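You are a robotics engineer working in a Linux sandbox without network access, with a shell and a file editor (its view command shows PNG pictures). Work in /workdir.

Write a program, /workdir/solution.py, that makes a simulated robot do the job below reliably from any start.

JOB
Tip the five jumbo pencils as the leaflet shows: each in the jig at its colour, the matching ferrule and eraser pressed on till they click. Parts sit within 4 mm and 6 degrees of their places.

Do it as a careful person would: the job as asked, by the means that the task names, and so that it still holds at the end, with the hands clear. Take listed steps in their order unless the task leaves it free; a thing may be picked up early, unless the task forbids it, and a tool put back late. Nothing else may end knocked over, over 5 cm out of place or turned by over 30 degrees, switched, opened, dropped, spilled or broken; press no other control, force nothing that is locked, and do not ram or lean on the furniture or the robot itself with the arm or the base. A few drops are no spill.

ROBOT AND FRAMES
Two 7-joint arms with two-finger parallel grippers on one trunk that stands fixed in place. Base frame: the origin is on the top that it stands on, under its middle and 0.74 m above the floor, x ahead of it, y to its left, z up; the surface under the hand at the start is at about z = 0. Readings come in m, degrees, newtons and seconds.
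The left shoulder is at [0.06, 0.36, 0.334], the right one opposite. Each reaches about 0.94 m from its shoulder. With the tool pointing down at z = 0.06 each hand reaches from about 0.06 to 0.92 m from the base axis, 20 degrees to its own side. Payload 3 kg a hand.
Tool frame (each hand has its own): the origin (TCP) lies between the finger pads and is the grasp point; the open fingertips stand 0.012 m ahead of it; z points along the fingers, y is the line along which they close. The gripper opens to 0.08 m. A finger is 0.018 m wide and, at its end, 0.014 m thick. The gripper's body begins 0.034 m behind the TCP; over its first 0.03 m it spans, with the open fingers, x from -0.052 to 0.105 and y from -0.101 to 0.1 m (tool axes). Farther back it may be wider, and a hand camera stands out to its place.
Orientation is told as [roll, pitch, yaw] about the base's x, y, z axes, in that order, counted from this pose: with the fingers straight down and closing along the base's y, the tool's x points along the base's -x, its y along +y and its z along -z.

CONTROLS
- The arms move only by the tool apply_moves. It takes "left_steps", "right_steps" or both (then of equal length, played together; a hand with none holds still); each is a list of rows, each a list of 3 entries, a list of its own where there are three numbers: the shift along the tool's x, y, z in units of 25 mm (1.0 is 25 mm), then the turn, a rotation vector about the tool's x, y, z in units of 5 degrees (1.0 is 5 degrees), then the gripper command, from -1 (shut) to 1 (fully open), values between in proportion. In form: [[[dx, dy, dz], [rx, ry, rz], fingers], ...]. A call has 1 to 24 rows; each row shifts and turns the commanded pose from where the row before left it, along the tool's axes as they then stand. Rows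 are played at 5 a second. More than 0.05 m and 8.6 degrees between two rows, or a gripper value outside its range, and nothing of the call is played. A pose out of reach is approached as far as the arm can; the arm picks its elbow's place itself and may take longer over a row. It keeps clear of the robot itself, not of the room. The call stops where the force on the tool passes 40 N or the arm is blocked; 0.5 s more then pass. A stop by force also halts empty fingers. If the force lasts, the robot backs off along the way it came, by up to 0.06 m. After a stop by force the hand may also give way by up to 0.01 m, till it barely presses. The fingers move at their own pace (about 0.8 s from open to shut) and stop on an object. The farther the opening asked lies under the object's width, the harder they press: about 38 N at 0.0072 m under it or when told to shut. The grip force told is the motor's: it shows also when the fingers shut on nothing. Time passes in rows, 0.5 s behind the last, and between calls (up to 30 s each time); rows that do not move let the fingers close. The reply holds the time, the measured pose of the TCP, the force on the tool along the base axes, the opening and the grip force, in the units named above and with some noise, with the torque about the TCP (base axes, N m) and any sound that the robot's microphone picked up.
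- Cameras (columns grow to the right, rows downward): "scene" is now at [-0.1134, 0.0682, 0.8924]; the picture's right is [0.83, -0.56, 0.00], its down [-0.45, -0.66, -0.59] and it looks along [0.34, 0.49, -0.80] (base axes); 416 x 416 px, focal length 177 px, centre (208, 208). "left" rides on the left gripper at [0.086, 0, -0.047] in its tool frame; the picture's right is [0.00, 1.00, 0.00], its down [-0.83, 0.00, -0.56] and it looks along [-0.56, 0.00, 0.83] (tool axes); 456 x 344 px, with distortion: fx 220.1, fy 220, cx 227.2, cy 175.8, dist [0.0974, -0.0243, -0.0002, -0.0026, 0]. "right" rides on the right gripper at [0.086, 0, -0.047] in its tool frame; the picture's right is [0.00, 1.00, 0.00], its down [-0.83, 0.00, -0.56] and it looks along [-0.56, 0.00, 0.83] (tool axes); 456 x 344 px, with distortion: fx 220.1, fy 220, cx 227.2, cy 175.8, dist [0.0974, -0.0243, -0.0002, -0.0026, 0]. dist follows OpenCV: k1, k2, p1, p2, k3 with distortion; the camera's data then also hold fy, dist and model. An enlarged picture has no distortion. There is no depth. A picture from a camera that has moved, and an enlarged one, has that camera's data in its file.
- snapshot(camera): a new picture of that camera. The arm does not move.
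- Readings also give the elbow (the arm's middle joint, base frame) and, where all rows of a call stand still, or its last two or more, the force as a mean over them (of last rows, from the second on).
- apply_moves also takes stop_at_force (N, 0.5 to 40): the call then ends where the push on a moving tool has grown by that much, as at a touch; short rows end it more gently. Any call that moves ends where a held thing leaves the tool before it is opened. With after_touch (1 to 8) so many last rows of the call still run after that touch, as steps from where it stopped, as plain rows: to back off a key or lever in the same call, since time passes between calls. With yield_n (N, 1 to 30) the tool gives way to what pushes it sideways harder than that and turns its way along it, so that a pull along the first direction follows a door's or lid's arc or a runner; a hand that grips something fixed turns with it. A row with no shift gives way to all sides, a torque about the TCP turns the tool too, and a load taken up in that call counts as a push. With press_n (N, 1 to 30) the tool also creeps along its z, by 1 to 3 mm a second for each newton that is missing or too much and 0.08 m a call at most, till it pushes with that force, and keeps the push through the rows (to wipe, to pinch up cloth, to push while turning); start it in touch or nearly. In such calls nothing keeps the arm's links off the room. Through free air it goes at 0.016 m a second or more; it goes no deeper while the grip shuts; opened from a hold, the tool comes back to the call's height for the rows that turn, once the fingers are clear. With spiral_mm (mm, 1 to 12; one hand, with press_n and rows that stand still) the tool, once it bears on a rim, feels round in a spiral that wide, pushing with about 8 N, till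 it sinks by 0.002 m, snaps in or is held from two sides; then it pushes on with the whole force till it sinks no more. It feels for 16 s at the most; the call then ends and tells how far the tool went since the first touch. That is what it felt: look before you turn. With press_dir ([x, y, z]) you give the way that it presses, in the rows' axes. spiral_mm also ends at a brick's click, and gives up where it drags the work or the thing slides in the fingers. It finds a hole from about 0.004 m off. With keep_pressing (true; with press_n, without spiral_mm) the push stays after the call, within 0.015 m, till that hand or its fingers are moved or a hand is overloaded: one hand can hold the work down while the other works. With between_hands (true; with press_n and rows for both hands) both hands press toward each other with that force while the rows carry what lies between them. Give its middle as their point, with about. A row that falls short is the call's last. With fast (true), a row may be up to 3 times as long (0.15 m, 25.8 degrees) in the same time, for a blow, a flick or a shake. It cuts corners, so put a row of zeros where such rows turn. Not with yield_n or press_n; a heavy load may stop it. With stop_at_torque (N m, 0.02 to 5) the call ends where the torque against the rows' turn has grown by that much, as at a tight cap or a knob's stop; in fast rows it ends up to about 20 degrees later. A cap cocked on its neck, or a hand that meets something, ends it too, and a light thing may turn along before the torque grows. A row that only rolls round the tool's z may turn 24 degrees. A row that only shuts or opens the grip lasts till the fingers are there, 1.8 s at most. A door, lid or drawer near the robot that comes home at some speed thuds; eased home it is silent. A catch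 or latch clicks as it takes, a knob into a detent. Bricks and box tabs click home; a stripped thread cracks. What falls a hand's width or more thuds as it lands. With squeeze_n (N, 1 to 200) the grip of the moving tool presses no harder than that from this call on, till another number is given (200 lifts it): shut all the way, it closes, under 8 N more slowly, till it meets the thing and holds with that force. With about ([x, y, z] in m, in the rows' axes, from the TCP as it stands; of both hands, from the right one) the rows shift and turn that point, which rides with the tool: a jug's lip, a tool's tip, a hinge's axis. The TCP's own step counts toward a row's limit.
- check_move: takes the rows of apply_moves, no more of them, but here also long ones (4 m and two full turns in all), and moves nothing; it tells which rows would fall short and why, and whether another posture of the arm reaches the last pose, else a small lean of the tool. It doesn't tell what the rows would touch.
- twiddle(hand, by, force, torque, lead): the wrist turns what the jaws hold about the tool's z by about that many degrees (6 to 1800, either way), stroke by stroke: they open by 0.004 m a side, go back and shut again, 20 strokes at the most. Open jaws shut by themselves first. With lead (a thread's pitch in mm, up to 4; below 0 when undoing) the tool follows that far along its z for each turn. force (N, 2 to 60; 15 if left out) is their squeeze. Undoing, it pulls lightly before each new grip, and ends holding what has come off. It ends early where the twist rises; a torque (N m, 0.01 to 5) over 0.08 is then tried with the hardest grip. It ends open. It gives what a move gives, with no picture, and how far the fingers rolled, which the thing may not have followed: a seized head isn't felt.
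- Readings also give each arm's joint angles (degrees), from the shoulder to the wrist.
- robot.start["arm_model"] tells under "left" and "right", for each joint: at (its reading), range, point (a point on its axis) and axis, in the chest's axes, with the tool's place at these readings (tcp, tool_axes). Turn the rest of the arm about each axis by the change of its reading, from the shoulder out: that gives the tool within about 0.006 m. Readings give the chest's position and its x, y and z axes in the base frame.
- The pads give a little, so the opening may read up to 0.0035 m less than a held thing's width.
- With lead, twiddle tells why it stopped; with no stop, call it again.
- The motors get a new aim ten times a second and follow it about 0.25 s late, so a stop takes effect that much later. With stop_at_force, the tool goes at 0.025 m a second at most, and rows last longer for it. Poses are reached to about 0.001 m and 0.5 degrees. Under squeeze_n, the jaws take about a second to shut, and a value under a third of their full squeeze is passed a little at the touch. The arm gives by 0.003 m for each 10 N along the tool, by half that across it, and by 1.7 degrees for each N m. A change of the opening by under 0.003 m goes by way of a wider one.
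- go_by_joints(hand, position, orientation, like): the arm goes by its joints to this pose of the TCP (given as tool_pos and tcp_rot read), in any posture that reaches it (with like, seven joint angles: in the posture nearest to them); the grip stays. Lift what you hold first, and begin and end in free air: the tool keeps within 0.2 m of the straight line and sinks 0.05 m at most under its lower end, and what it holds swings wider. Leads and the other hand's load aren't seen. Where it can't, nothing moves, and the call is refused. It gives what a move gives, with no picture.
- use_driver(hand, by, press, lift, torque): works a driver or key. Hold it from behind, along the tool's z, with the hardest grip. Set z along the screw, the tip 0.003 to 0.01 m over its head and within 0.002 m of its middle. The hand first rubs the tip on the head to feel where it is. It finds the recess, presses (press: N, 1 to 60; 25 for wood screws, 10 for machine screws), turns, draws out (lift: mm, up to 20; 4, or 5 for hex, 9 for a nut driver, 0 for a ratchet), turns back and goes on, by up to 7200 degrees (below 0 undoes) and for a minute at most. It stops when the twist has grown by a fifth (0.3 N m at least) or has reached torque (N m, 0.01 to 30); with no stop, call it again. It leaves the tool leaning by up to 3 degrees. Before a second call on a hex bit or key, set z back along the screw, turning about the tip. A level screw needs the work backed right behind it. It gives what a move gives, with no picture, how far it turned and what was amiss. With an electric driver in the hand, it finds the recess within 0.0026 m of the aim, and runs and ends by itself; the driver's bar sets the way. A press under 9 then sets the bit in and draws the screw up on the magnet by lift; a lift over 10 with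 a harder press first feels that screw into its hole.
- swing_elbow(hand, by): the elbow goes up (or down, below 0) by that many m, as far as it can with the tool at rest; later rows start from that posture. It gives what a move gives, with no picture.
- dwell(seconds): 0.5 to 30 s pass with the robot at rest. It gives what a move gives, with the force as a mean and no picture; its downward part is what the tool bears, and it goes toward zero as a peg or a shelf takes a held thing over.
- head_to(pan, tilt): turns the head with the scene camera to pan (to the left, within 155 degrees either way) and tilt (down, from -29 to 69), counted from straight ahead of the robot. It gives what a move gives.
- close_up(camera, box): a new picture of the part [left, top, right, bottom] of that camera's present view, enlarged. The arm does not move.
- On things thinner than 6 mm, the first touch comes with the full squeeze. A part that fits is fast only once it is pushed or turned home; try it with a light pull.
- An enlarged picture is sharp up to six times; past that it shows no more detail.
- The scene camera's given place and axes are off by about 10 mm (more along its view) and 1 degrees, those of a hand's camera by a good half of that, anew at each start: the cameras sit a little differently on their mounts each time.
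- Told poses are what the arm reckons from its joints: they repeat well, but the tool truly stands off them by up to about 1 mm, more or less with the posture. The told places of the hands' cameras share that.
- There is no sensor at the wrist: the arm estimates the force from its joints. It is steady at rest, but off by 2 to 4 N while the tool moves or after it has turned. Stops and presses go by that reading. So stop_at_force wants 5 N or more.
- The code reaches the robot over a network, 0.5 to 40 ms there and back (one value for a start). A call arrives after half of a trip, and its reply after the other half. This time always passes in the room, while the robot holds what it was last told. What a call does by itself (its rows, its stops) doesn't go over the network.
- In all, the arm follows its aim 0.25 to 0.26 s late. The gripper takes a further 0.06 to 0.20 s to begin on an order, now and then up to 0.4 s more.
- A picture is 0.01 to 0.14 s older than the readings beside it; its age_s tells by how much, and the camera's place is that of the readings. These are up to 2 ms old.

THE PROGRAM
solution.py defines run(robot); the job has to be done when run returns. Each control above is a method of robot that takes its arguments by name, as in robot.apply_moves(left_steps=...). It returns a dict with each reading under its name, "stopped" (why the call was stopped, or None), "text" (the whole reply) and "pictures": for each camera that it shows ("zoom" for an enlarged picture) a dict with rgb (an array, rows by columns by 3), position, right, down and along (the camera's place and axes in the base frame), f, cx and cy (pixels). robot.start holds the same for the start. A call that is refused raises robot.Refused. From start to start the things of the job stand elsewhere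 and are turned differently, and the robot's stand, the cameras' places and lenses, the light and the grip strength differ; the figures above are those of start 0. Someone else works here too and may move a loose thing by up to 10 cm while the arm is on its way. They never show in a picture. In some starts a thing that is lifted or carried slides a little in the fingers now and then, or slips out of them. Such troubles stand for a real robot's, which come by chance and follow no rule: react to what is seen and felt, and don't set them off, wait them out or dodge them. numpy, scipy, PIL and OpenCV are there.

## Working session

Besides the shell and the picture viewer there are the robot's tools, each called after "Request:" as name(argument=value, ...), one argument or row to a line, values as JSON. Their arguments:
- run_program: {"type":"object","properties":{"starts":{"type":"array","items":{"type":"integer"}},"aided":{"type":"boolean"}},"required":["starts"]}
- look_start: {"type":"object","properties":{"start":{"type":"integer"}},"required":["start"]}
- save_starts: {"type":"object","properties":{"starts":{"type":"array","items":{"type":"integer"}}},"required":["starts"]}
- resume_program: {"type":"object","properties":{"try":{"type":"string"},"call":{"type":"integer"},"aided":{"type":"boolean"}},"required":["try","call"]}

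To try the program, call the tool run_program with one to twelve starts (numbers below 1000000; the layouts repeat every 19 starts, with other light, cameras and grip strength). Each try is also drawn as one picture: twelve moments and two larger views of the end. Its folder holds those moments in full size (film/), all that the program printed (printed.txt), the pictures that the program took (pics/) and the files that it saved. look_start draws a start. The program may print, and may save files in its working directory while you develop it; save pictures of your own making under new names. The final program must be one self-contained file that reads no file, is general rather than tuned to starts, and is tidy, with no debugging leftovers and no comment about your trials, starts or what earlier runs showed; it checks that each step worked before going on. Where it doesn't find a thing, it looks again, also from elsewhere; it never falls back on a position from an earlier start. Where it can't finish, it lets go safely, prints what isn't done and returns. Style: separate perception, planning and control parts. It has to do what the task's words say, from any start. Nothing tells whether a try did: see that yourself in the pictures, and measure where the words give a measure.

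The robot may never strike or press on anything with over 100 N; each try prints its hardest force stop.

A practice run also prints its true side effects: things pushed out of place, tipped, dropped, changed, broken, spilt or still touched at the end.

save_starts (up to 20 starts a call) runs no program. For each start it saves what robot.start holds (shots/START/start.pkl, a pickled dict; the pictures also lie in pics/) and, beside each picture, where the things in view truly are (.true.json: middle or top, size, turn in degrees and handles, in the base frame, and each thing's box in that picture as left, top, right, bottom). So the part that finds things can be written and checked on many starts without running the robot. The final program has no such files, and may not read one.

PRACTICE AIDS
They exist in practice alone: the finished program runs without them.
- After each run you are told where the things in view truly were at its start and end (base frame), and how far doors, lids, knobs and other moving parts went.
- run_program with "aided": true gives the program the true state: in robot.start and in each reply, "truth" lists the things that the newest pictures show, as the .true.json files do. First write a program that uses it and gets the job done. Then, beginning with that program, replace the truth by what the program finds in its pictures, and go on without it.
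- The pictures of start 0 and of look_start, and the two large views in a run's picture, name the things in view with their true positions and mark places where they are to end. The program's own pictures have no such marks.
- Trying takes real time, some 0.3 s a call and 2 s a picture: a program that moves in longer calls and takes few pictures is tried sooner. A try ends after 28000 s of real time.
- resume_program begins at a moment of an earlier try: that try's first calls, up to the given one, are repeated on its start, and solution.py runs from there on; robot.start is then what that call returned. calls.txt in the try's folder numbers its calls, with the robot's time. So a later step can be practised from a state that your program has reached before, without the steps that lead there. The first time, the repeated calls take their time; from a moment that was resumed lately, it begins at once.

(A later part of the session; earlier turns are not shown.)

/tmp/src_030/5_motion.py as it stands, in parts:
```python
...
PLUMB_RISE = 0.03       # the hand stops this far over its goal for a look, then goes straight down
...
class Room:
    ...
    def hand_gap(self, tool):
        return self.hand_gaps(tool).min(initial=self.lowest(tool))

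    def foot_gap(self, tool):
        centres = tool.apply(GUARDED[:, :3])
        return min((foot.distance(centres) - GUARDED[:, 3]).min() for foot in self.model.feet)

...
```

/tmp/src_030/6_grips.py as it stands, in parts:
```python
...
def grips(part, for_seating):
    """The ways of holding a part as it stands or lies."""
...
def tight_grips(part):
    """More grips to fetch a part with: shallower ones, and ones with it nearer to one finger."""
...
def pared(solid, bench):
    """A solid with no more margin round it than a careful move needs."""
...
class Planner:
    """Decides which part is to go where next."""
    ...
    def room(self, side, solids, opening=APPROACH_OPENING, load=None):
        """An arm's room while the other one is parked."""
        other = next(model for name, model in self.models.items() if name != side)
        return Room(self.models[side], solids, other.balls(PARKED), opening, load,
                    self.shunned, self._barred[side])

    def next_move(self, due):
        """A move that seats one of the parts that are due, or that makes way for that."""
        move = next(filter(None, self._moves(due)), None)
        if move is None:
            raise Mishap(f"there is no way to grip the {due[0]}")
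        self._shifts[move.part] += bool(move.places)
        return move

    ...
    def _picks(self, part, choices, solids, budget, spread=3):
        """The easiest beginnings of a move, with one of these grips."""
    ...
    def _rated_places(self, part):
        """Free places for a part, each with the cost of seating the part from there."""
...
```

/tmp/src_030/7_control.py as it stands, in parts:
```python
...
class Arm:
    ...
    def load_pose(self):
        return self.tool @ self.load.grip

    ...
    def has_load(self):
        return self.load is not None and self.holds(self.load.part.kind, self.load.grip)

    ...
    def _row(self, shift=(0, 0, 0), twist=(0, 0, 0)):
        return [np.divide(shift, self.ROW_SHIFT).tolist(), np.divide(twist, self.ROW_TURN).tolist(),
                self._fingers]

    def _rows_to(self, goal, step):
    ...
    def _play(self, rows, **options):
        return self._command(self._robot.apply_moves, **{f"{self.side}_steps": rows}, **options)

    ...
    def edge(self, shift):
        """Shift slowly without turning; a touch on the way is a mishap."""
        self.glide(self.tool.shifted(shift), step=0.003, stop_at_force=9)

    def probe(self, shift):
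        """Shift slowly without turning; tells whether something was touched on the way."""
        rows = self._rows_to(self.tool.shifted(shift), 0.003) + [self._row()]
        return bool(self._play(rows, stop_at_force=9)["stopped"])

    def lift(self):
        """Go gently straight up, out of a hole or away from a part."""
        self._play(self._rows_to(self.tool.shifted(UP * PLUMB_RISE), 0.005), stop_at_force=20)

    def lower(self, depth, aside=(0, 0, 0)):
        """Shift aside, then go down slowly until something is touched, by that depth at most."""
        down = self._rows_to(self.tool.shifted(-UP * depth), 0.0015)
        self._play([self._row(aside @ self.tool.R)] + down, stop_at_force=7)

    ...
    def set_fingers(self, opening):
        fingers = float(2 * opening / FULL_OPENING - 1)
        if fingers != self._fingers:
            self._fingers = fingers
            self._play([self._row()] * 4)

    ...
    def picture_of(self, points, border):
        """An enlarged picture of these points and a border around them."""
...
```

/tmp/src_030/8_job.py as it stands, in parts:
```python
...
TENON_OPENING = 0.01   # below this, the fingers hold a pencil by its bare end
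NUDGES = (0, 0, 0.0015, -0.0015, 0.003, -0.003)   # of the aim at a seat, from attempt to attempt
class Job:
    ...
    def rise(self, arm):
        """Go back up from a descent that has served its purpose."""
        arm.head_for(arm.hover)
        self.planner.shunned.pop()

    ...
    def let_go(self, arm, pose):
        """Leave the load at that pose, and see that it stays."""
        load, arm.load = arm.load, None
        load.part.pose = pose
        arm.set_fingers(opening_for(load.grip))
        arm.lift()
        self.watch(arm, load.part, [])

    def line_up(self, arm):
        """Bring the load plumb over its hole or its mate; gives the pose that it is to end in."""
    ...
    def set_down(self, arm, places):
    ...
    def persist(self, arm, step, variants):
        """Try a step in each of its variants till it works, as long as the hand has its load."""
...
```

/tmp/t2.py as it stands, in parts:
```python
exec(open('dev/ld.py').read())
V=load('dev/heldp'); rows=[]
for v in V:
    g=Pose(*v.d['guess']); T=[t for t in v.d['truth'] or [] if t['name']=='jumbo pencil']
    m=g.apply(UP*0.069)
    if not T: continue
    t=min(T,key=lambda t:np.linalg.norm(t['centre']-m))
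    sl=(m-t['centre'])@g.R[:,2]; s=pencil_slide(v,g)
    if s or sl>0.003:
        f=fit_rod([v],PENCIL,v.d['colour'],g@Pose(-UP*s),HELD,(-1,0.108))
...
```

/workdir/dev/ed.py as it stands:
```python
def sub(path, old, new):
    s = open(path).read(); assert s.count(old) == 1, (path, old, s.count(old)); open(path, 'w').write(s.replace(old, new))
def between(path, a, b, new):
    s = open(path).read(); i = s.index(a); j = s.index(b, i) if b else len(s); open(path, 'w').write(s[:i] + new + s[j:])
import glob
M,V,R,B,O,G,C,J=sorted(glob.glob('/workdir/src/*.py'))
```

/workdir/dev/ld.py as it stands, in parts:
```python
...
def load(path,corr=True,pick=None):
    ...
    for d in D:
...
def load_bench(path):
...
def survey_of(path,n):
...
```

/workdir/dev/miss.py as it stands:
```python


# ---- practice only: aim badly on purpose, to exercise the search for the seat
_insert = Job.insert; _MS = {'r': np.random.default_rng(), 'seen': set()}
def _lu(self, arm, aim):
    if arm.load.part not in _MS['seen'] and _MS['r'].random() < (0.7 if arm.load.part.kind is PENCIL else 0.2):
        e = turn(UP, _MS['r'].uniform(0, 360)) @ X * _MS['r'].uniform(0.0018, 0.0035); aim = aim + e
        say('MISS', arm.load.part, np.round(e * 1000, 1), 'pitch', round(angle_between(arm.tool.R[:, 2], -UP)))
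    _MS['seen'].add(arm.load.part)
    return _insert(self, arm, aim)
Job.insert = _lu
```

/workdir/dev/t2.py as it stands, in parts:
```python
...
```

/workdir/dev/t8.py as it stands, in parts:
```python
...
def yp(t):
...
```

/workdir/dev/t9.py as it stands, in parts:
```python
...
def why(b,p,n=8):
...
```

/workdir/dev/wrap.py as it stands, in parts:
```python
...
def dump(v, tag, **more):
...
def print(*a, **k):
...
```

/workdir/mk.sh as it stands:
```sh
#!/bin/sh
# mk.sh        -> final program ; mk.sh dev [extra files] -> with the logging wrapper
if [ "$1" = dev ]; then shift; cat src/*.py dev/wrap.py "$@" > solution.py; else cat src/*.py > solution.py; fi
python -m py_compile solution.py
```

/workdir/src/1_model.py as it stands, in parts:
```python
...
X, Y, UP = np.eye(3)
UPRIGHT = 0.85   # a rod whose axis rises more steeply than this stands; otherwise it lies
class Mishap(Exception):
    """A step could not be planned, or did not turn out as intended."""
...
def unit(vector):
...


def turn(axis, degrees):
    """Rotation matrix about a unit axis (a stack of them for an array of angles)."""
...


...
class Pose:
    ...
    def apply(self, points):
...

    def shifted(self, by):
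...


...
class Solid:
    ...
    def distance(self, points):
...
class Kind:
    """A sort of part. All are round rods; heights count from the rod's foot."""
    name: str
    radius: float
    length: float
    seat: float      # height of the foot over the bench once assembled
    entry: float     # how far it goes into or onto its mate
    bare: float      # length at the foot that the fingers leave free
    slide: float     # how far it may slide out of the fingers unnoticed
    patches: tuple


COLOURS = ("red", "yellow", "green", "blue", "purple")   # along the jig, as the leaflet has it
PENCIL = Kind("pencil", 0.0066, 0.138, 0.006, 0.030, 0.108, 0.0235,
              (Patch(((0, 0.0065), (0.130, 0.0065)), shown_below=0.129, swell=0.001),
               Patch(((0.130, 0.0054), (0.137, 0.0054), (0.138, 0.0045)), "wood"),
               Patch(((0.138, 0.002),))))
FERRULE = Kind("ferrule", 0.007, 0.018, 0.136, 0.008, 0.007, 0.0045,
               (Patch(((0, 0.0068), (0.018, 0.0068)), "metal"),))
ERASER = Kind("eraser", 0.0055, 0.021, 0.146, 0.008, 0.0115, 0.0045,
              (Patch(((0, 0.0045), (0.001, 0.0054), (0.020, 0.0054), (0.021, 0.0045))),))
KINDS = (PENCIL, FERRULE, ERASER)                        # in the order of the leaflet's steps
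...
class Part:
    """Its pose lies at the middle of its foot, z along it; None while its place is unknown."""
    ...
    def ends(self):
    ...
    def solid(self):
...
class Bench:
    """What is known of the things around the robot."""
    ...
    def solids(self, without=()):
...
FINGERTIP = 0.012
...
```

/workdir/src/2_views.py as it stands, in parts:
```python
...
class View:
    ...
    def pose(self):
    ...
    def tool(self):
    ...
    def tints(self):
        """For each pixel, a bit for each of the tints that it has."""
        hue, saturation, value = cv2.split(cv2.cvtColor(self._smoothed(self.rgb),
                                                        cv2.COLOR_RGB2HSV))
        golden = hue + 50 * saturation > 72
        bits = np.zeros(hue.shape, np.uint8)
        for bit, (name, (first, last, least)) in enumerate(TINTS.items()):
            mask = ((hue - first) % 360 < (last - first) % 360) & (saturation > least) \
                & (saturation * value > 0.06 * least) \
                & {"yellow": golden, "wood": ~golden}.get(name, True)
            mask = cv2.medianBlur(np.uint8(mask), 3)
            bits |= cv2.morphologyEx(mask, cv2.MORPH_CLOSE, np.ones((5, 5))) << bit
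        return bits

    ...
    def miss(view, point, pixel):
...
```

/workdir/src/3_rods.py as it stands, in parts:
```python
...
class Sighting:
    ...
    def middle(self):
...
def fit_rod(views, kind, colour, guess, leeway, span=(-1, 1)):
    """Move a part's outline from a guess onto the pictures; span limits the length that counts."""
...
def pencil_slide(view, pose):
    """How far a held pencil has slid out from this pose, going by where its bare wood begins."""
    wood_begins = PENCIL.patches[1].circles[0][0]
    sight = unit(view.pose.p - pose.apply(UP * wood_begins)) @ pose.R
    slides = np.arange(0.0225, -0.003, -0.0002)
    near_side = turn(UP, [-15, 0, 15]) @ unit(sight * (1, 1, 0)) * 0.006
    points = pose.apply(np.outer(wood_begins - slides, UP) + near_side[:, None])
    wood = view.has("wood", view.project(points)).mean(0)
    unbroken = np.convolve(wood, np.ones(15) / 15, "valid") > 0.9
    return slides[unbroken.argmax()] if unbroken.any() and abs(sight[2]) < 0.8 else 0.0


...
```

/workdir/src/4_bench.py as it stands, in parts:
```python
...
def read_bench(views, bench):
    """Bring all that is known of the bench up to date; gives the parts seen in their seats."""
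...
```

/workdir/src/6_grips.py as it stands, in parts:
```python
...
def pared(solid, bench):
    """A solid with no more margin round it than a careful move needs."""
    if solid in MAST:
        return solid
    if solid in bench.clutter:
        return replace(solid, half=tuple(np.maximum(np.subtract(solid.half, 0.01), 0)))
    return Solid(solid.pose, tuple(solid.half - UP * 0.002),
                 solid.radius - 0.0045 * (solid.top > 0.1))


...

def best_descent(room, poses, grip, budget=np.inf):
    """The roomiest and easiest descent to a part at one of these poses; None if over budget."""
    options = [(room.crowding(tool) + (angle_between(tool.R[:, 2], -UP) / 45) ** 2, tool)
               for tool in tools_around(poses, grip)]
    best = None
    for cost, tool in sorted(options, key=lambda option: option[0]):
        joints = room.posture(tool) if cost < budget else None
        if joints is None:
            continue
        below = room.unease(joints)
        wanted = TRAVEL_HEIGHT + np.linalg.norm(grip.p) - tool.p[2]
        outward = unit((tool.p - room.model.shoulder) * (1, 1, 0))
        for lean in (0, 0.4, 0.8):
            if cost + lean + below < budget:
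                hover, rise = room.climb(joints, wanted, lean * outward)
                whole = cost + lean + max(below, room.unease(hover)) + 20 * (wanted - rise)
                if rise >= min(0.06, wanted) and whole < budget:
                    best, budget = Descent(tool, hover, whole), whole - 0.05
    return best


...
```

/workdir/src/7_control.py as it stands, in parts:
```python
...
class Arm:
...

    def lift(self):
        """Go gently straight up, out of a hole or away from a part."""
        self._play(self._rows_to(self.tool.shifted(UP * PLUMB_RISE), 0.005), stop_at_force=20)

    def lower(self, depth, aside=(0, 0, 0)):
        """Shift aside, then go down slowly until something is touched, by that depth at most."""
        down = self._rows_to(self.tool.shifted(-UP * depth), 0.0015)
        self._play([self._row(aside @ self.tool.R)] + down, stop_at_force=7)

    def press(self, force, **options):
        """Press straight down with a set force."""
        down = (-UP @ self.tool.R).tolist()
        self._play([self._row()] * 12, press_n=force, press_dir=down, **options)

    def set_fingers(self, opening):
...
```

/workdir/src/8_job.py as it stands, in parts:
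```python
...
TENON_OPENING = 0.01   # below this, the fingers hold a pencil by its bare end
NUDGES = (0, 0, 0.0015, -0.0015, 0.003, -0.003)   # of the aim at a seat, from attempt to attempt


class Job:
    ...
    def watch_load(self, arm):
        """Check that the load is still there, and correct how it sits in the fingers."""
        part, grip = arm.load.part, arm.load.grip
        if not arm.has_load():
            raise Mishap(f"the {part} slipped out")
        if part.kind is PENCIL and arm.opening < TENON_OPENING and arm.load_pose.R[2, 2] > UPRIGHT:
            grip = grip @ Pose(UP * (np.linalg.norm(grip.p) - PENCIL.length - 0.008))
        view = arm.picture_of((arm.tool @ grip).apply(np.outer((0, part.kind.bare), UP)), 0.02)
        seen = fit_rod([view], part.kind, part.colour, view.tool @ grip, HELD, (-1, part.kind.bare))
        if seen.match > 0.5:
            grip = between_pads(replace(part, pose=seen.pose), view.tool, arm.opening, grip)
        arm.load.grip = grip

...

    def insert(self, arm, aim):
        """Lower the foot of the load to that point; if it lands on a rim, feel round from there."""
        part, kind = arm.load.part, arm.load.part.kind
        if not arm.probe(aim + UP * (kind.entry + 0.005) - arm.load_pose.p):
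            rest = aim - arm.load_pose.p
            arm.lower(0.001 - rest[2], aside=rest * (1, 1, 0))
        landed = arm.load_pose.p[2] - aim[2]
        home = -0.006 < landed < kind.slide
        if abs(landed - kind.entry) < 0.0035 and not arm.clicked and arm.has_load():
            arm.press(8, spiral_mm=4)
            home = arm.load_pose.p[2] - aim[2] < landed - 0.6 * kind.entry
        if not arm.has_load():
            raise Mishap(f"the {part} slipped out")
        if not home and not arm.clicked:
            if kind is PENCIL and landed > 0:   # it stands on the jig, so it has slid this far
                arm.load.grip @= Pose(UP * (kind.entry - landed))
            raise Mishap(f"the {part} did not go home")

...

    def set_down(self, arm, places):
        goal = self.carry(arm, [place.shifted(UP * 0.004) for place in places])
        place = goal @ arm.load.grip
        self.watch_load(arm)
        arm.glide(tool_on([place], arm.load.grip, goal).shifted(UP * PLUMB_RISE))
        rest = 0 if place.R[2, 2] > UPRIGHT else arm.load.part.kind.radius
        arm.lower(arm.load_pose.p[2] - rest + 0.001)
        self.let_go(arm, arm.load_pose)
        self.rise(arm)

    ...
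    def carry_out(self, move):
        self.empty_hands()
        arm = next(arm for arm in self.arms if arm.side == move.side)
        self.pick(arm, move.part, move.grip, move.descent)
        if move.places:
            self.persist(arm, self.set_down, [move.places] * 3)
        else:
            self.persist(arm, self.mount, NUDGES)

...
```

```bash
cd /workdir && cat > /tmp/e.py <<'E'
exec(open('dev/ed.py').read())
sub(V,'''{"yellow": golden, "wood": ~golden}''','''{"yellow": golden, "wood": ~golden & (saturation < 0.89)}''')
sub(C,'''        """Shift aside, then go down slowly until something is touched, by that depth at most."""
        down = self._rows_to(self.tool.shifted(-UP * depth), 0.0015)
        self._play([self._row(aside @ self.tool.R)] + down, stop_at_force=7)

    def press(self, force, **options):
        """Press straight down with a set force."""
        down = (-UP @ self.tool.R).tolist()
        self._play([self._row()] * 12, press_n=force, press_dir=down, **options)
''','''        """Shift aside, then go down slowly by that depth at most; tells whether it touched."""
        down = self._rows_to(self.tool.shifted(-UP * depth), 0.0015)
        return bool(self._play([self._row(aside @ self.tool.R)] + down, stop_at_force=7)["stopped"])

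    def press(self, force):
        """Press straight down with a set force."""
        self._play([self._row()] * 12, press_n=force, press_dir=(-UP @ self.tool.R).tolist())
''')
sub(C,'''    def lift(self):
        """Go gently straight up, out of a hole or away from a part."""
        self._play(self._rows_to(self.tool.shifted(UP * PLUMB_RISE), 0.005), stop_at_force=20)''','''    def lift(self, height=PLUMB_RISE):
        """Go gently straight up, out of a hole or away from a part."""
        self._play(self._rows_to(self.tool.shifted(UP * height), 0.005), stop_at_force=20)''')
sub(J,'''NUDGES = (0, 0, 0.0015, -0.0015, 0.003, -0.003)   # of the aim at a seat, from attempt to attempt
''','')
between(J,'    def insert(','    def set_down(','''    def feel_for_seat(self, arm, aims):
        """Lower the foot of the load to each of these points, as long as it lands on a rim."""
        entry = arm.load.part.kind.entry
        if arm.probe(aims[0] + UP * (entry + 0.005) - arm.load_pose.p):
            return
        for aim in aims:
            rest = aim - arm.load_pose.p
            arm.lower(0.001 - rest[2], aside=rest * (1, 1, 0))
            on_rim = abs(arm.load_pose.p[2] - aim[2] - entry) < 0.0035
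            if arm.clicked or not on_rim or not arm.has_load():
                return
            arm.lift(0.006)

    def insert(self, arm, aims):
        """Bring the load home: a pencil to the floor of its hole, a tip hard onto its mate."""
        part, kind = arm.load.part, arm.load.part.kind

        def short():
            return arm.load_pose.p[2] - aims[0][2]

        arm.clicked = False
        self.feel_for_seat(arm, aims)
        if kind is not PENCIL and not arm.clicked and arm.has_load() and short() < kind.slide:
            arm.press(9)
        if not arm.has_load():
            raise Mishap(f"the {part} slipped out")
        if not arm.clicked and not -0.008 < short() < kind.slide:
            raise Mishap(f"the {part} did not go home")

    def thumb(self, arm, part):
        """Press on the top of a tip with the shut fingers."""
        arm.set_fingers(0)
        edges = arm.tool.apply([(x, 0, FINGERTIP) for x in (-0.008, 0.008)])
        arm.edge(part.ends[1] + UP * 0.005 - edges[edges[:, 2].argmin()])
        if not arm.lower(0.011) and not arm.clicked:
            raise Mishap(f"the {part} is not felt in its seat")
        if not arm.clicked:
            arm.press(15)
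        arm.lift()

    def mount(self, arm, spin):
        """Put the load in its seat, and press a tip till it clicks.

        A tip that goes right home and stays silent is the wrong way up; it is left there, loose.
        """
        part = arm.load.part
        seat = self.line_up(arm)
        self.insert(arm, seat.p + search_pattern(part.kind, arm.tool, spin))
        part.fitted = arm.clicked or part.kind is PENCIL
        self.let_go(arm, seat)
        if not part.fitted:
            self.thumb(arm, part)
            part.fitted, part.sense = arm.clicked, 1 if arm.clicked else -1
        self.rise(arm)

''')
sub(J,'self.persist(arm, self.mount, NUDGES)','self.persist(arm, self.mount, (0, 30, -30, 60))')
sub(G,'''def best_descent(''','''def search_pattern(kind, tool, spin):
    """Shifts at which to feel for a seat; a long part strays most along the pads."""
    steps = [(0, 0), (1, 0), (-1, 0), (0, 1), (0, -1)] + [(2, 0), (-2, 0)] * (kind is PENCIL)
    across = turn(UP, spin) @ unit(tool.R[:, 1] * (1, 1, 0))
    return np.array(steps) @ [np.cross(across, UP), across] * kind.play


def best_descent(''')
sub(M,'''    patches: tuple
''','''    play: float      # how far apart the spots lie at which its seat is felt for
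    patches: tuple
''')
sub(M,'0.108, 0.0235,','0.108, 0.0235, 0.0033,')
sub(M,'0.007, 0.0045,','0.007, 0.0045, 0.0022,')
sub(M,'0.0115, 0.0045,','0.0115, 0.0045, 0.002,')
E
python /tmp/e.py
```

```text
(no output)
```

```bash
cd /workdir && cat > /tmp/e.py <<'E'
exec(open('dev/ed.py').read())
between(J,'    def feel_for_seat(','    def thumb(','''    def insert(self, arm, aims):
        """Lower the load's foot to one of these points after another, till it clears the rim."""
        part, kind = arm.load.part, arm.load.part.kind
        arm.probe(aims[0] + UP * (kind.entry + 0.005) - arm.load_pose.p)
        for aim in aims:
            rest = aim - arm.load_pose.p
            arm.lower(0.001 - rest[2], aside=rest * (1, 1, 0))
            if not arm.has_load():
                raise Mishap(f"the {part} slipped out")
            if arm.clicked or arm.load_pose.p[2] - aim[2] < kind.slide:
                return
            arm.lift(0.006)
        raise Mishap(f"the {part} did not go home")

''')
sub(J,'''        self.insert(arm, seat.p + search_pattern(part.kind, arm.tool, spin))
''','''        arm.clicked = False
        self.insert(arm, seat.p + search_pattern(part.kind, arm.tool, spin))
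        if not arm.clicked and part.kind is not PENCIL:
            arm.press(9)
        if not arm.clicked and arm.load_pose.p[2] < seat.p[2] - 0.008:
            raise Mishap(f"the {part} went past its seat")
''')
between(J,'''        if part.kind is PENCIL and arm.opening < TENON''','''        seen = fit_rod([view], part.kind, part.colour, view.tool @ grip''','''        upright_pencil = part.kind is PENCIL and arm.load_pose.R[2, 2] > UPRIGHT
        if upright_pencil and arm.opening < TENON_OPENING:
            grip = grip @ Pose(UP * (np.linalg.norm(grip.p) - PENCIL.length - 0.008))
        view = arm.picture_of((arm.tool @ grip).apply(np.outer((0, part.kind.bare), UP)), 0.02)
        if upright_pencil:
            grip = grip @ Pose(-UP * pencil_slide(view, view.tool @ grip))
''')
sub(R,'slides = np.arange(0.0225, -0.003, -0.0002)','slides = np.arange(0.0225, 0, -0.0002)')
s=open('dev/miss.py').read(); open('dev/miss.py','w').write(s)
E
python /tmp/e.py; python /tmp/t2.py | grep -v 022_start70 | cut -c1-60; cat dev/t9.py
```

```text
021_start39:32 green true -0.4 meas 12.5 open 0.0112 slant 1
021_start39:33 green true -2.0 meas 10.3 open 0.0112 slant 1
021_start40:31 green true 26.4 meas 22.5 open 0.0094 slant 0
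021_start40:32 green true 24.3 meas 22.5 open 0.0094 slant 3
021_start40:33 green true 23.0 meas 22.1 open 0.0094 slant 3
021_start40:34 green true 22.6 meas 21.1 open 0.0094 slant 3
021_start40:35 green true 22.7 meas 20.9 open 0.0094 slant 3
021_start40:36 green true 23.2 meas 21.7 open 0.0094 slant 3
021_start46:26 green true 0.3 meas 5.1 open 0.0125 slant 11 
021_start46:27 green true -0.6 meas 4.1 open 0.0125 slant 12
022_start59:34 green true 0.9 meas 2.9 open 0.0115 slant 11 
028_start68:45 blue true 10.2 meas 10.7 open 0.0113 slant 0 
028_start68:46 blue true 10.5 meas 11.7 open 0.0113 slant 2 
028_start68:47 blue true 9.5 meas 10.9 open 0.0113 slant 2 m
028_start68:48 blue true 9.4 meas 10.9 open 0.0113 slant 2 m
028_start68:49 blue true 10.0 meas 10.7 open 0.0113 slant 1 
030_start57:44 green true 6.5 meas 5.5 open 0.0115 slant 24 
030_start62:47 blue true 15.2 meas 15.5 open 0.0112 slant 12
030_start62:48 blue true 14.1 meas 14.7 open 0.011 slant 15 
exec(open('dev/ld.py').read())
st=pickle.load(open(glob.glob('shots/*/start.pkl')[0],'rb'))
M={s:ArmModel(st['arm_model'][s],st['chest position']) for s in('left','right')}
def why(b,p,n=8):
    P=Planner(b,M)
    names=['mast']*3+['wall']*4+['jig']*2+['leaf']*len(b.leaflets)+['tray']*len(b.trays)+['clutter']*len(b.clutter)+[str(q) for q in b.parts if q.pose is not None and q is not p]
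    S=b.solids([p])
    print(p.middle.round(4),p.axis.round(2),'near:',[(n,round(float(s.distance(p.middle)),3),round(float(s.top),3)) for n,s in zip(names,S) if s.distance(p.middle)<0.06])
    o=[]
    for g in grips(p,False):
        for t in tools_around(p.poses[:1],g):
            if t.R[2,2]>0: continue
            pts,mg=hand_points(round(opening_for(g),3)); W=t.apply(pts); D=np.array([s.distance(W)-mg for s in S]+[W[:,2]-mg]); k,i=np.unravel_index(D.argmin(),D.shape)
            o.append((D[k,i],(names+['floor'])[k],pts[i].round(3),t,g))
    for d,nm,pt,t,g in sorted(o,key=lambda x:-x[0])[:n]:
        print('  %s %.1f'%(nm,d*1000),pt,Rotation.from_matrix(t.R@TOOL_DOWN).as_euler('xyz',degrees=True).round(),''.join(s[0].upper() for s in M if P.room(s,S,opening_for(g)).posture(t) is not None))
if __name__=='__main__':
  for a in sys.argv[1:]:
    r,n,name=a.split(':'); b=load_bench('runs/%s/bench%s.pkl'%(r,n) if r else 'dev/bench%s.pkl'%n)
    why(b,next(p for p in b.parts if p.colour[0]+p.kind.name[0]==name))
```

```bash
cd /workdir && ls -d runs/*start{4,23,42,61} 2>/dev/null; ls dev/bench*.pkl | tr '\n' ' '; (OMP_NUM_THREADS=1 timeout 560 python dev/t8.py /tmp/030_start74_1.pkl /tmp/030_start70_1.pkl /tmp/030_start34_1.pkl > /tmp/a.txt 2>&1 & cat > /tmp/t4.py <<'E'
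exec(open('dev/t9.py').read().split("if __name__")[0])
V=survey_of('runs/030_start62',6); old=load_bench('runs/030_start62/bench6.pkl'); b=Bench([Part(k,c) for k in KINDS for c in COLOURS],old.jig); read_bench(V,b)
sol=lambda S:[(s.pose.p,s.pose.R,s.half,s.radius) for s in S]; pr=lambda p:p and (p.p,p.R)
pickle.dump(dict(jig=pr(b.jig),parts=[(pr(p.pose),o.fitted) for p,o in zip(b.parts,old.parts)],leaflets=sol(b.leaflets),trays=sol(b.trays),clutter=sol(b.clutter)),open('/tmp/62_6.pkl','wb'))
p=b.part(PENCIL,'blue'); why(b,p); P=Planner(b,M)
pk=P._picks(p,grips(p,False),b.solids([p]),np.inf); print(len(pk)); c=P._rated_places(p); print(len(c),sorted(c.values())[:5])
m=P.next_move([p]); print(m.side,m.cost,bool(m.places))
E
OMP_NUM_THREADS=1 timeout 560 python /tmp/t4.py 2>&1 | tail -15; wait); cat /tmp/a.txt
```

```text
runs/014_start23
runs/015_start23
runs/016_start42
dev/bench19.pkl dev/bench20.pkl dev/bench21.pkl dev/bench22.pkl dev/bench23.pkl dev/bench24.pkl dev/bench27.pkl dev/bench32.pkl dev/bench34.pkl dev/bench63.pkl dev/bench64.pkl dev/bench66.pkl dev/bench67.pkl dev/bench68.pkl dev/bench69.pkl   jig 1.4 [ 0.009 -0.013  0.012] [  0. -42.  42.] L
  green pencil -5.2 [ 0.019 -0.025 -0.066] [  -0.  -27. -138.] 
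  green pencil -5.2 [-0.019  0.025 -0.066] [ 0. 27. 42.] 
  purple pencil -6.5 [-0.01  -0.05  -0.066] [ 0. -0. 42.] 
  green pencil -6.9 [-0.019  0.025 -0.036] [  0. -42.  42.] 
  green pencil -6.9 [ 0.019 -0.025 -0.036] [  -0.   42. -138.] 
  purple pencil -7.2 [ 0.009  0.05  -0.066] [   0.    0. -138.] 
0
76 [np.float64(3.5849523995310424), np.float64(3.6600995483101713), np.float64(3.8944264296274747), np.float64(3.947640076586656), np.float64(4.0107196393403335)]
Traceback (most recent call last):
  File "/tmp/t4.py", line 7, in <module>
    m=P.next_move([p]); print(m.side,m.cost,bool(m.places))
  File "src/6_grips.py", line 202, in next_move
    raise Mishap(f"there is no way to grip the {due[0]}")
Mishap: there is no way to grip the blue pencil
/tmp/030_start74_1.pkl 61s bf:R 90/54 8.8->ASIDE[ 0.46 -0.33], ye:R 0/51 17.0->ASIDE[ 0.46 -0.23], rp:L 170/-12 0.8, yp:R 160/0 0.9, gp:L 150/-12 0.6, bp:R 170/12 1.0, pp:L 150/-25 1.0, rf:R 50/38 5.4, yf:L 0/0 2.3, gf:L -110/-12 3.6, bf:R 70/12 1.8, pf:L -110/0 5.3, re:L -140/12 4.2, ye:R -160/0 1.7, ge:L -120/0 2.3, be:L -130/12 2.3, pe:L -100/12 2.2
/tmp/030_start70_1.pkl 56s gf:L -67/0 3.3->ASIDE[0.4  0.49], rp:R 170/-12 2.5, yp:R 100/-25 4.1, gp:R 140/-12 0.8, bp:L -70/46 4.6, pp:R 150/-25 2.1, rf:R 50/38 6.2, yf:L -70/12 3.3, gf:L 60/35 4.4, gf:L 120/-42 7.4->ASIDE[0.41 0.5 ], gf:L 0/42 4.0, bf:L 100/0 2.8, pf:L 0/12 2.1, re:L -70/12 1.9, ye:L -90/-25 5.5, ge:L 90/-12 5.5, be:L -80/12 2.2, pe:L -140/12 2.2
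/tmp/030_start34_1.pkl 60s gf:L 95/0 2.6->ASIDE[ 0.45 -0.2 ], pe:R 60/46 10.7->ASIDE[ 0.42 -0.28], rp:R 170/-12 1.4, yp:R 90/-12 2.4, gp:R 150/-12 0.7, bp:L -70/46 4.2, pp:R 140/-12 1.6, rf:L 10/25 3.8, yf:L -170/-12 3.7, gf:R 0/42 4.7, gf:L 0/72 5.4->ASIDE[ 0.45 -0.18], gf:L -150/35 4.8, bf:R 150/0 4.4, pf:L 130/-25 4.3, re:L 170/-25 2.1, ye:L -40/12 1.9, ge:L 140/-12 4.6, be:R 20/12 1.4, pe:R -20/12 1.8
```

```bash
cd /workdir && cat > /tmp/t5.py <<'E'
exec(open('dev/t8.py').read().split("for s in sys.argv")[0])
for f in sys.argv[1:]:
    b=load_bench(f); P=Planner(b,M)
    print(f,[(c.pose.p.round(3).tolist(),np.round(c.half,3).tolist()) for c in b.clutter if c.distance(b.part(ERASER,'yellow').middle)<0.06])
    for kind,col in((FERRULE,'blue'),(ERASER,'yellow')):
        p=b.part(kind,col); solids=[pared(s,b) for s in b.solids([p])]; o=[]
        for m in P._picks(p,tight_grips(p),solids,np.inf,spread=99): 
            r=P.room(m.side,solids); o.append('%s c%.1f f%.1f h%.1f'%(yp(m.descent.tool),m.cost,r.foot_gap(m.descent.tool)*1000,r.hand_gap(m.descent.tool)*1000))
        print('  ',p,p.middle.round(4),', '.join(o)); p.pose=None
E
python /tmp/t5.py /tmp/030_start74_1.pkl runs/028_start74/bench1.pkl;  grep -n "check \|PLAN\|PRINT" runs/030_start74/o.txt | cut -c1-210 | head -30
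```

```text
/tmp/030_start74_1.pkl []
   blue ferrule [ 0.1608 -0.2852  0.009 ] 80/55 c5.1 f5.2 h3.4, 80/53 c5.5 f4.6 h4.5, 80/55 c5.6 f3.5 h3.7, 80/55 c6.1 f7.5 h4.1, 90/55 c6.1 f3.1 h3.4, 90/55 c6.1 f3.1 h6.1, 90/55 c6.1 f2.5 h7.4, 80/53 c6.2 f2.3 h7.8, 80/53 c6.3 f2.8 h5.4, 90/55 c6.3 f2.8 h3.4, 80/51 c6.3 f4.2 h2.9, 80/55 c6.4 f5.7 h3.7, 80/53 c6.7 f5.2 h2.6, 80/51 c6.8 f2.4 h4.8
   yellow eraser [ 0.1793 -0.3735  0.0105] 0/51 c14.8 f-1.4 h1.1, 0/51 c14.8 f-1.6 h2.0, 0/51 c15.4 f-1.6 h1.3
runs/028_start74/bench1.pkl []
   blue ferrule [ 0.1611 -0.2853  0.009 ] 80/55 c5.2 f5.4 h3.4, 80/55 c5.5 f3.6 h3.7, 80/53 c5.7 f4.8 h4.3, 80/53 c6.0 f2.5 h7.5, 90/55 c6.2 f2.7 h7.4, 80/53 c6.2 f3.0 h5.2, 90/55 c6.2 f2.5 h7.4, 90/55 c6.3 f3.1 h5.8, 90/55 c6.3 f3.1 h3.4, 90/55 c6.4 f2.7 h3.4, 80/51 c6.5 f4.4 h2.8, 80/55 c6.6 f5.9 h3.5, 80/51 c6.7 f2.6 h4.7, 80/53 c6.8 f5.3 h2.4
   yellow eraser [ 0.1795 -0.3736  0.0105] 0/53 c10.2 f2.7 h2.3, 0/53 c11.4 f2.7 h1.2, 0/51 c12.7 f-1.3 h2.0, 0/51 c12.9 f-1.4 h1.4, 0/51 c13.4 f-1.2 h2.3, 0/51 c14.2 f-1.2 h2.3, 10/51 c20.0 f-0.6 h1.1, 10/51 c21.4 f-1.4 h1.1
117:PLAN blue ferrule right cost 9.5 place [0.4, 0.4101, 0.0]  cpu 24.2
124:   check right hand would fall short: row 9 (row 9: the arm would meet the robot's body; short by 0.013 m and 0.0 degrees; another posture of the arm reaches the last pose)
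126:PRINT Setback: the right arm does not reach down
127:PLAN blue ferrule right cost 12.8 place [0.4, 0.4101, 0.0]  cpu 5.3
131:   check right hand would fall short: row 11 (row 11: the arm would meet the robot's body; short by 0.013 m and 0.0 degrees; no clear posture reaches the last pose from here; it does with the tool turned by
133:PRINT Setback: the right arm does not reach down
134:PLAN yellow eraser right cost 17.4 place [0.4, 0.4101, 0.0]  cpu 8.4
139:   check right hand would fall short: row 10 (row 10: the arm would meet the robot's body; short by 0.017 m and 0.0 degrees; no clear posture reaches the last pose from here; it does with the tool turned by
141:PRINT Setback: the right arm does not reach down
142:PLAN red pencil left cost 0.9 place None  cpu 4.9
178:PLAN yellow pencil right cost 0.9 place None  cpu 5.3
212:PRINT Trying again: the yellow pencil did not go home
227:PLAN green pencil left cost 0.6 place None  cpu 5.5
255:PRINT DROP green pencil [0.43 0.21 0.31]
260:PRINT Setback: the green pencil slipped out
293:PLAN blue ferrule right cost 16.9 place [0.4, 0.4101, 0.0]  cpu 21.0
300:   check right hand would fall short: row 9 (row 9: the arm would meet the robot's body; short by 0.014 m and 0.0 degrees; no clear posture reaches the last pose from here; it does with the tool turned by [
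302:PRINT Setback: the right arm does not reach down
303:PLAN blue ferrule right cost 22.0 place [0.4, 0.4101, 0.0]  cpu 4.7
307:   check right hand would fall short: row 11 (row 11: the arm would meet the robot's body; short by 0.015 m and 0.0 degrees; no clear posture reaches the last pose from here; it does with the tool turned by
309:PRINT Setback: the right arm does not reach down
310:PLAN blue ferrule right cost 9.4 place [0.4, 0.4101, 0.0]  cpu 13.5
338:PLAN blue pencil right cost 0.8 place None  cpu 6.6
375:PRINT Trying again: the blue pencil did not go home
389:PLAN purple pencil right cost 1.2 place None  cpu 5.3
424:PRINT Trying again: the purple pencil did not go home
438:PLAN green pencil right cost 0.6 place None  cpu 5.8
473:PLAN red ferrule right cost 5.3 place None  cpu 1.1
513:PLAN yellow ferrule left cost 3.4 place None  cpu 0.5
555:PLAN green ferrule left cost 3.8 place None  cpu 3.3
```

```bash
cd /workdir && python - <<'E'
exec(open('dev/ed.py').read())
sub(G,'''        return replace(solid, half=tuple(np.maximum(np.subtract(solid.half, 0.01), 0)))''','''        return replace(solid, half=tuple(np.subtract(solid.half, (0.01, 0.01, 0.018)).clip(0)))''')
E
sed -i 's/<0.06\]/<0.1]/; s/((FERRULE,.blue.),(ERASER,.yellow.)):/((ERASER,"yellow"),):\n        b.part(FERRULE,"blue").pose=None/' /tmp/t5.py; python /tmp/t5.py /tmp/030_start74_[1-4].pkl runs/028_start74/bench1.pkl runs/024_start74/bench1.pkl;  grep -n "check \|PLAN\|PRINT" runs/028_start74/o.txt | cut -c1-150 | head -12
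```

```text
/tmp/030_start74_1.pkl [([0.272, -0.447, 0.031], [0.056, 0.024, 0.031])]
   yellow eraser [ 0.1793 -0.3735  0.0105] 0/53 c11.5 f2.4 h1.1, 10/51 c12.6 f-0.9 h3.1, 0/53 c12.7 f2.4 h1.1, 0/51 c13.2 f-1.6 h1.3, 0/51 c13.5 f-1.6 h2.0, 0/51 c15.6 f-1.4 h1.1, 10/51 c18.7 f-0.9 h3.1, 10/51 c20.0 f-1.6 h2.9
/tmp/030_start74_2.pkl [([0.273, -0.447, 0.031], [0.055, 0.025, 0.031])]
   yellow eraser [ 0.1792 -0.3734  0.0105] 0/53 c10.5 f2.4 h2.3, 0/53 c11.7 f2.4 h1.2, 10/51 c12.7 f-0.9 h3.1, 0/51 c13.0 f-1.6 h2.0, 0/51 c13.2 f-1.7 h1.3, 0/51 c14.5 f-1.5 h2.2, 10/51 c18.7 f-0.9 h3.1, 10/51 c20.1 f-1.7 h2.9
/tmp/030_start74_3.pkl [([0.272, -0.447, 0.031], [0.024, 0.055, 0.031])]
   yellow eraser [ 0.1791 -0.3735  0.0105] 0/53 c4.2 f4.5 h6.0, 0/53 c4.2 f4.5 h5.9, 0/55 c4.9 f6.0 h3.9, 0/55 c4.9 f5.9 h3.9, 0/55 c5.1 f8.3 h3.6, 0/55 c5.1 f8.2 h3.6, 0/53 c5.8 f2.1 h7.2, 0/55 c5.9 f8.4 h2.4, 0/55 c5.9 f6.1 h2.4, 0/53 c6.0 f4.7 h2.4, 0/53 c6.0 f2.1 h5.9, 0/53 c6.6 f2.1 h4.7, 0/53 c6.7 f2.1 h4.7, 0/55 c6.8 f6.1 h1.4
/tmp/030_start74_4.pkl [([0.272, -0.447, 0.031], [0.024, 0.055, 0.031])]
   yellow eraser [ 0.1792 -0.3734  0.0105] 0/53 c4.1 f4.6 h6.0, 0/53 c4.2 f4.6 h5.9, 0/55 c4.9 f6.1 h3.9, 0/55 c4.9 f6.0 h3.9, 0/55 c5.1 f8.4 h3.6, 0/55 c5.1 f8.3 h3.6, 0/53 c5.7 f2.2 h7.2, 0/55 c5.8 f8.5 h2.4, 0/55 c5.9 f6.2 h2.4, 0/53 c5.9 f2.2 h5.9, 0/53 c6.0 f4.8 h2.4, 0/53 c6.5 f2.2 h4.7, 0/53 c6.6 f2.2 h4.7, 0/55 c6.8 f6.2 h1.4
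runs/028_start74/bench1.pkl [([0.273, -0.447, 0.028], [0.055, 0.025, 0.028])]
   yellow eraser [ 0.1795 -0.3736  0.0105] 10/53 c8.3 f3.1 h2.6, 10/53 c9.3 f2.4 h1.9, 10/53 c9.6 f1.8 h2.0, 10/53 c10.3 f3.1 h1.1, 10/53 c10.7 f2.4 h1.1, 10/51 c10.9 f-0.6 h3.5, 10/53 c11.2 f1.8 h1.1, 10/51 c11.9 f-1.4 h2.9, 10/51 c12.3 f-0.6 h2.4, 0/51 c12.8 f-1.4 h1.4, 10/51 c13.3 f-1.4 h1.7, 10/49 c14.3 f-1.8 h1.7, 10/53 c14.6 f3.1 h2.6, 10/53 c15.3 f2.4 h1.9
runs/024_start74/bench1.pkl [([0.273, -0.447, 0.028], [0.055, 0.025, 0.028])]
   yellow eraser [ 0.1794 -0.3734  0.0105] 10/53 c8.4 f3.0 h2.5, 10/53 c9.4 f2.3 h1.8, 10/53 c9.7 f1.7 h2.0, 10/53 c10.3 f3.0 h1.1, 10/53 c10.7 f2.3 h1.1, 10/51 c11.0 f-0.7 h3.5, 10/53 c11.3 f1.7 h1.1, 10/51 c12.0 f-1.5 h2.9, 10/51 c12.4 f-0.7 h2.3, 0/51 c13.0 f-1.5 h1.3, 10/51 c13.4 f-1.5 h1.7, 10/49 c14.4 f-1.9 h1.7, 10/53 c14.7 f3.0 h2.5, 10/53 c15.4 f2.3 h1.8
116:PLAN blue ferrule right cost 10.3 place [0.4, 0.4101, 0.0]  cpu 39.0
122:   check right hand would fall short: row 11 (row 11: the arm would meet the robot's body; short by 0.012 m and 0.0 degrees; no clear posture reac
124:PRINT Setback: the right arm does not reach down
125:PLAN yellow eraser right cost 18.2 place [0.4, 0.4101, 0.0]  cpu 37.5
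139:PRINT Setback: the right arm fell short
178:PLAN blue ferrule right cost 13.4 place [0.4, 0.4301, 0.0]  cpu 35.2
184:   check right hand would fall short: row 9 (row 9: the arm would meet the robot's body; short by 0.012 m and 0.0 degrees; no clear posture reache
186:PRINT Setback: the right arm does not reach down
187:PLAN blue ferrule right cost 16.7 place [0.4, 0.4301, 0.0]  cpu 13.6
191:   check right hand would fall short: row 11 (row 11: the arm would meet the robot's body; short by 0.012 m and 0.0 degrees; no clear posture reac
193:PRINT Setback: the right arm does not reach down
194:PLAN blue ferrule right cost 19.7 place [0.4, 0.4301, 0.0]  cpu 13.7
```

```bash
cd /workdir && ./mk.sh dev dev/miss.py && awk 'length>100{print FILENAME": "FNR}' src/*.py; python -m pyflakes solution.py 2>&1 | head -5
```

```text
python3.13: No module named pyflakes
```

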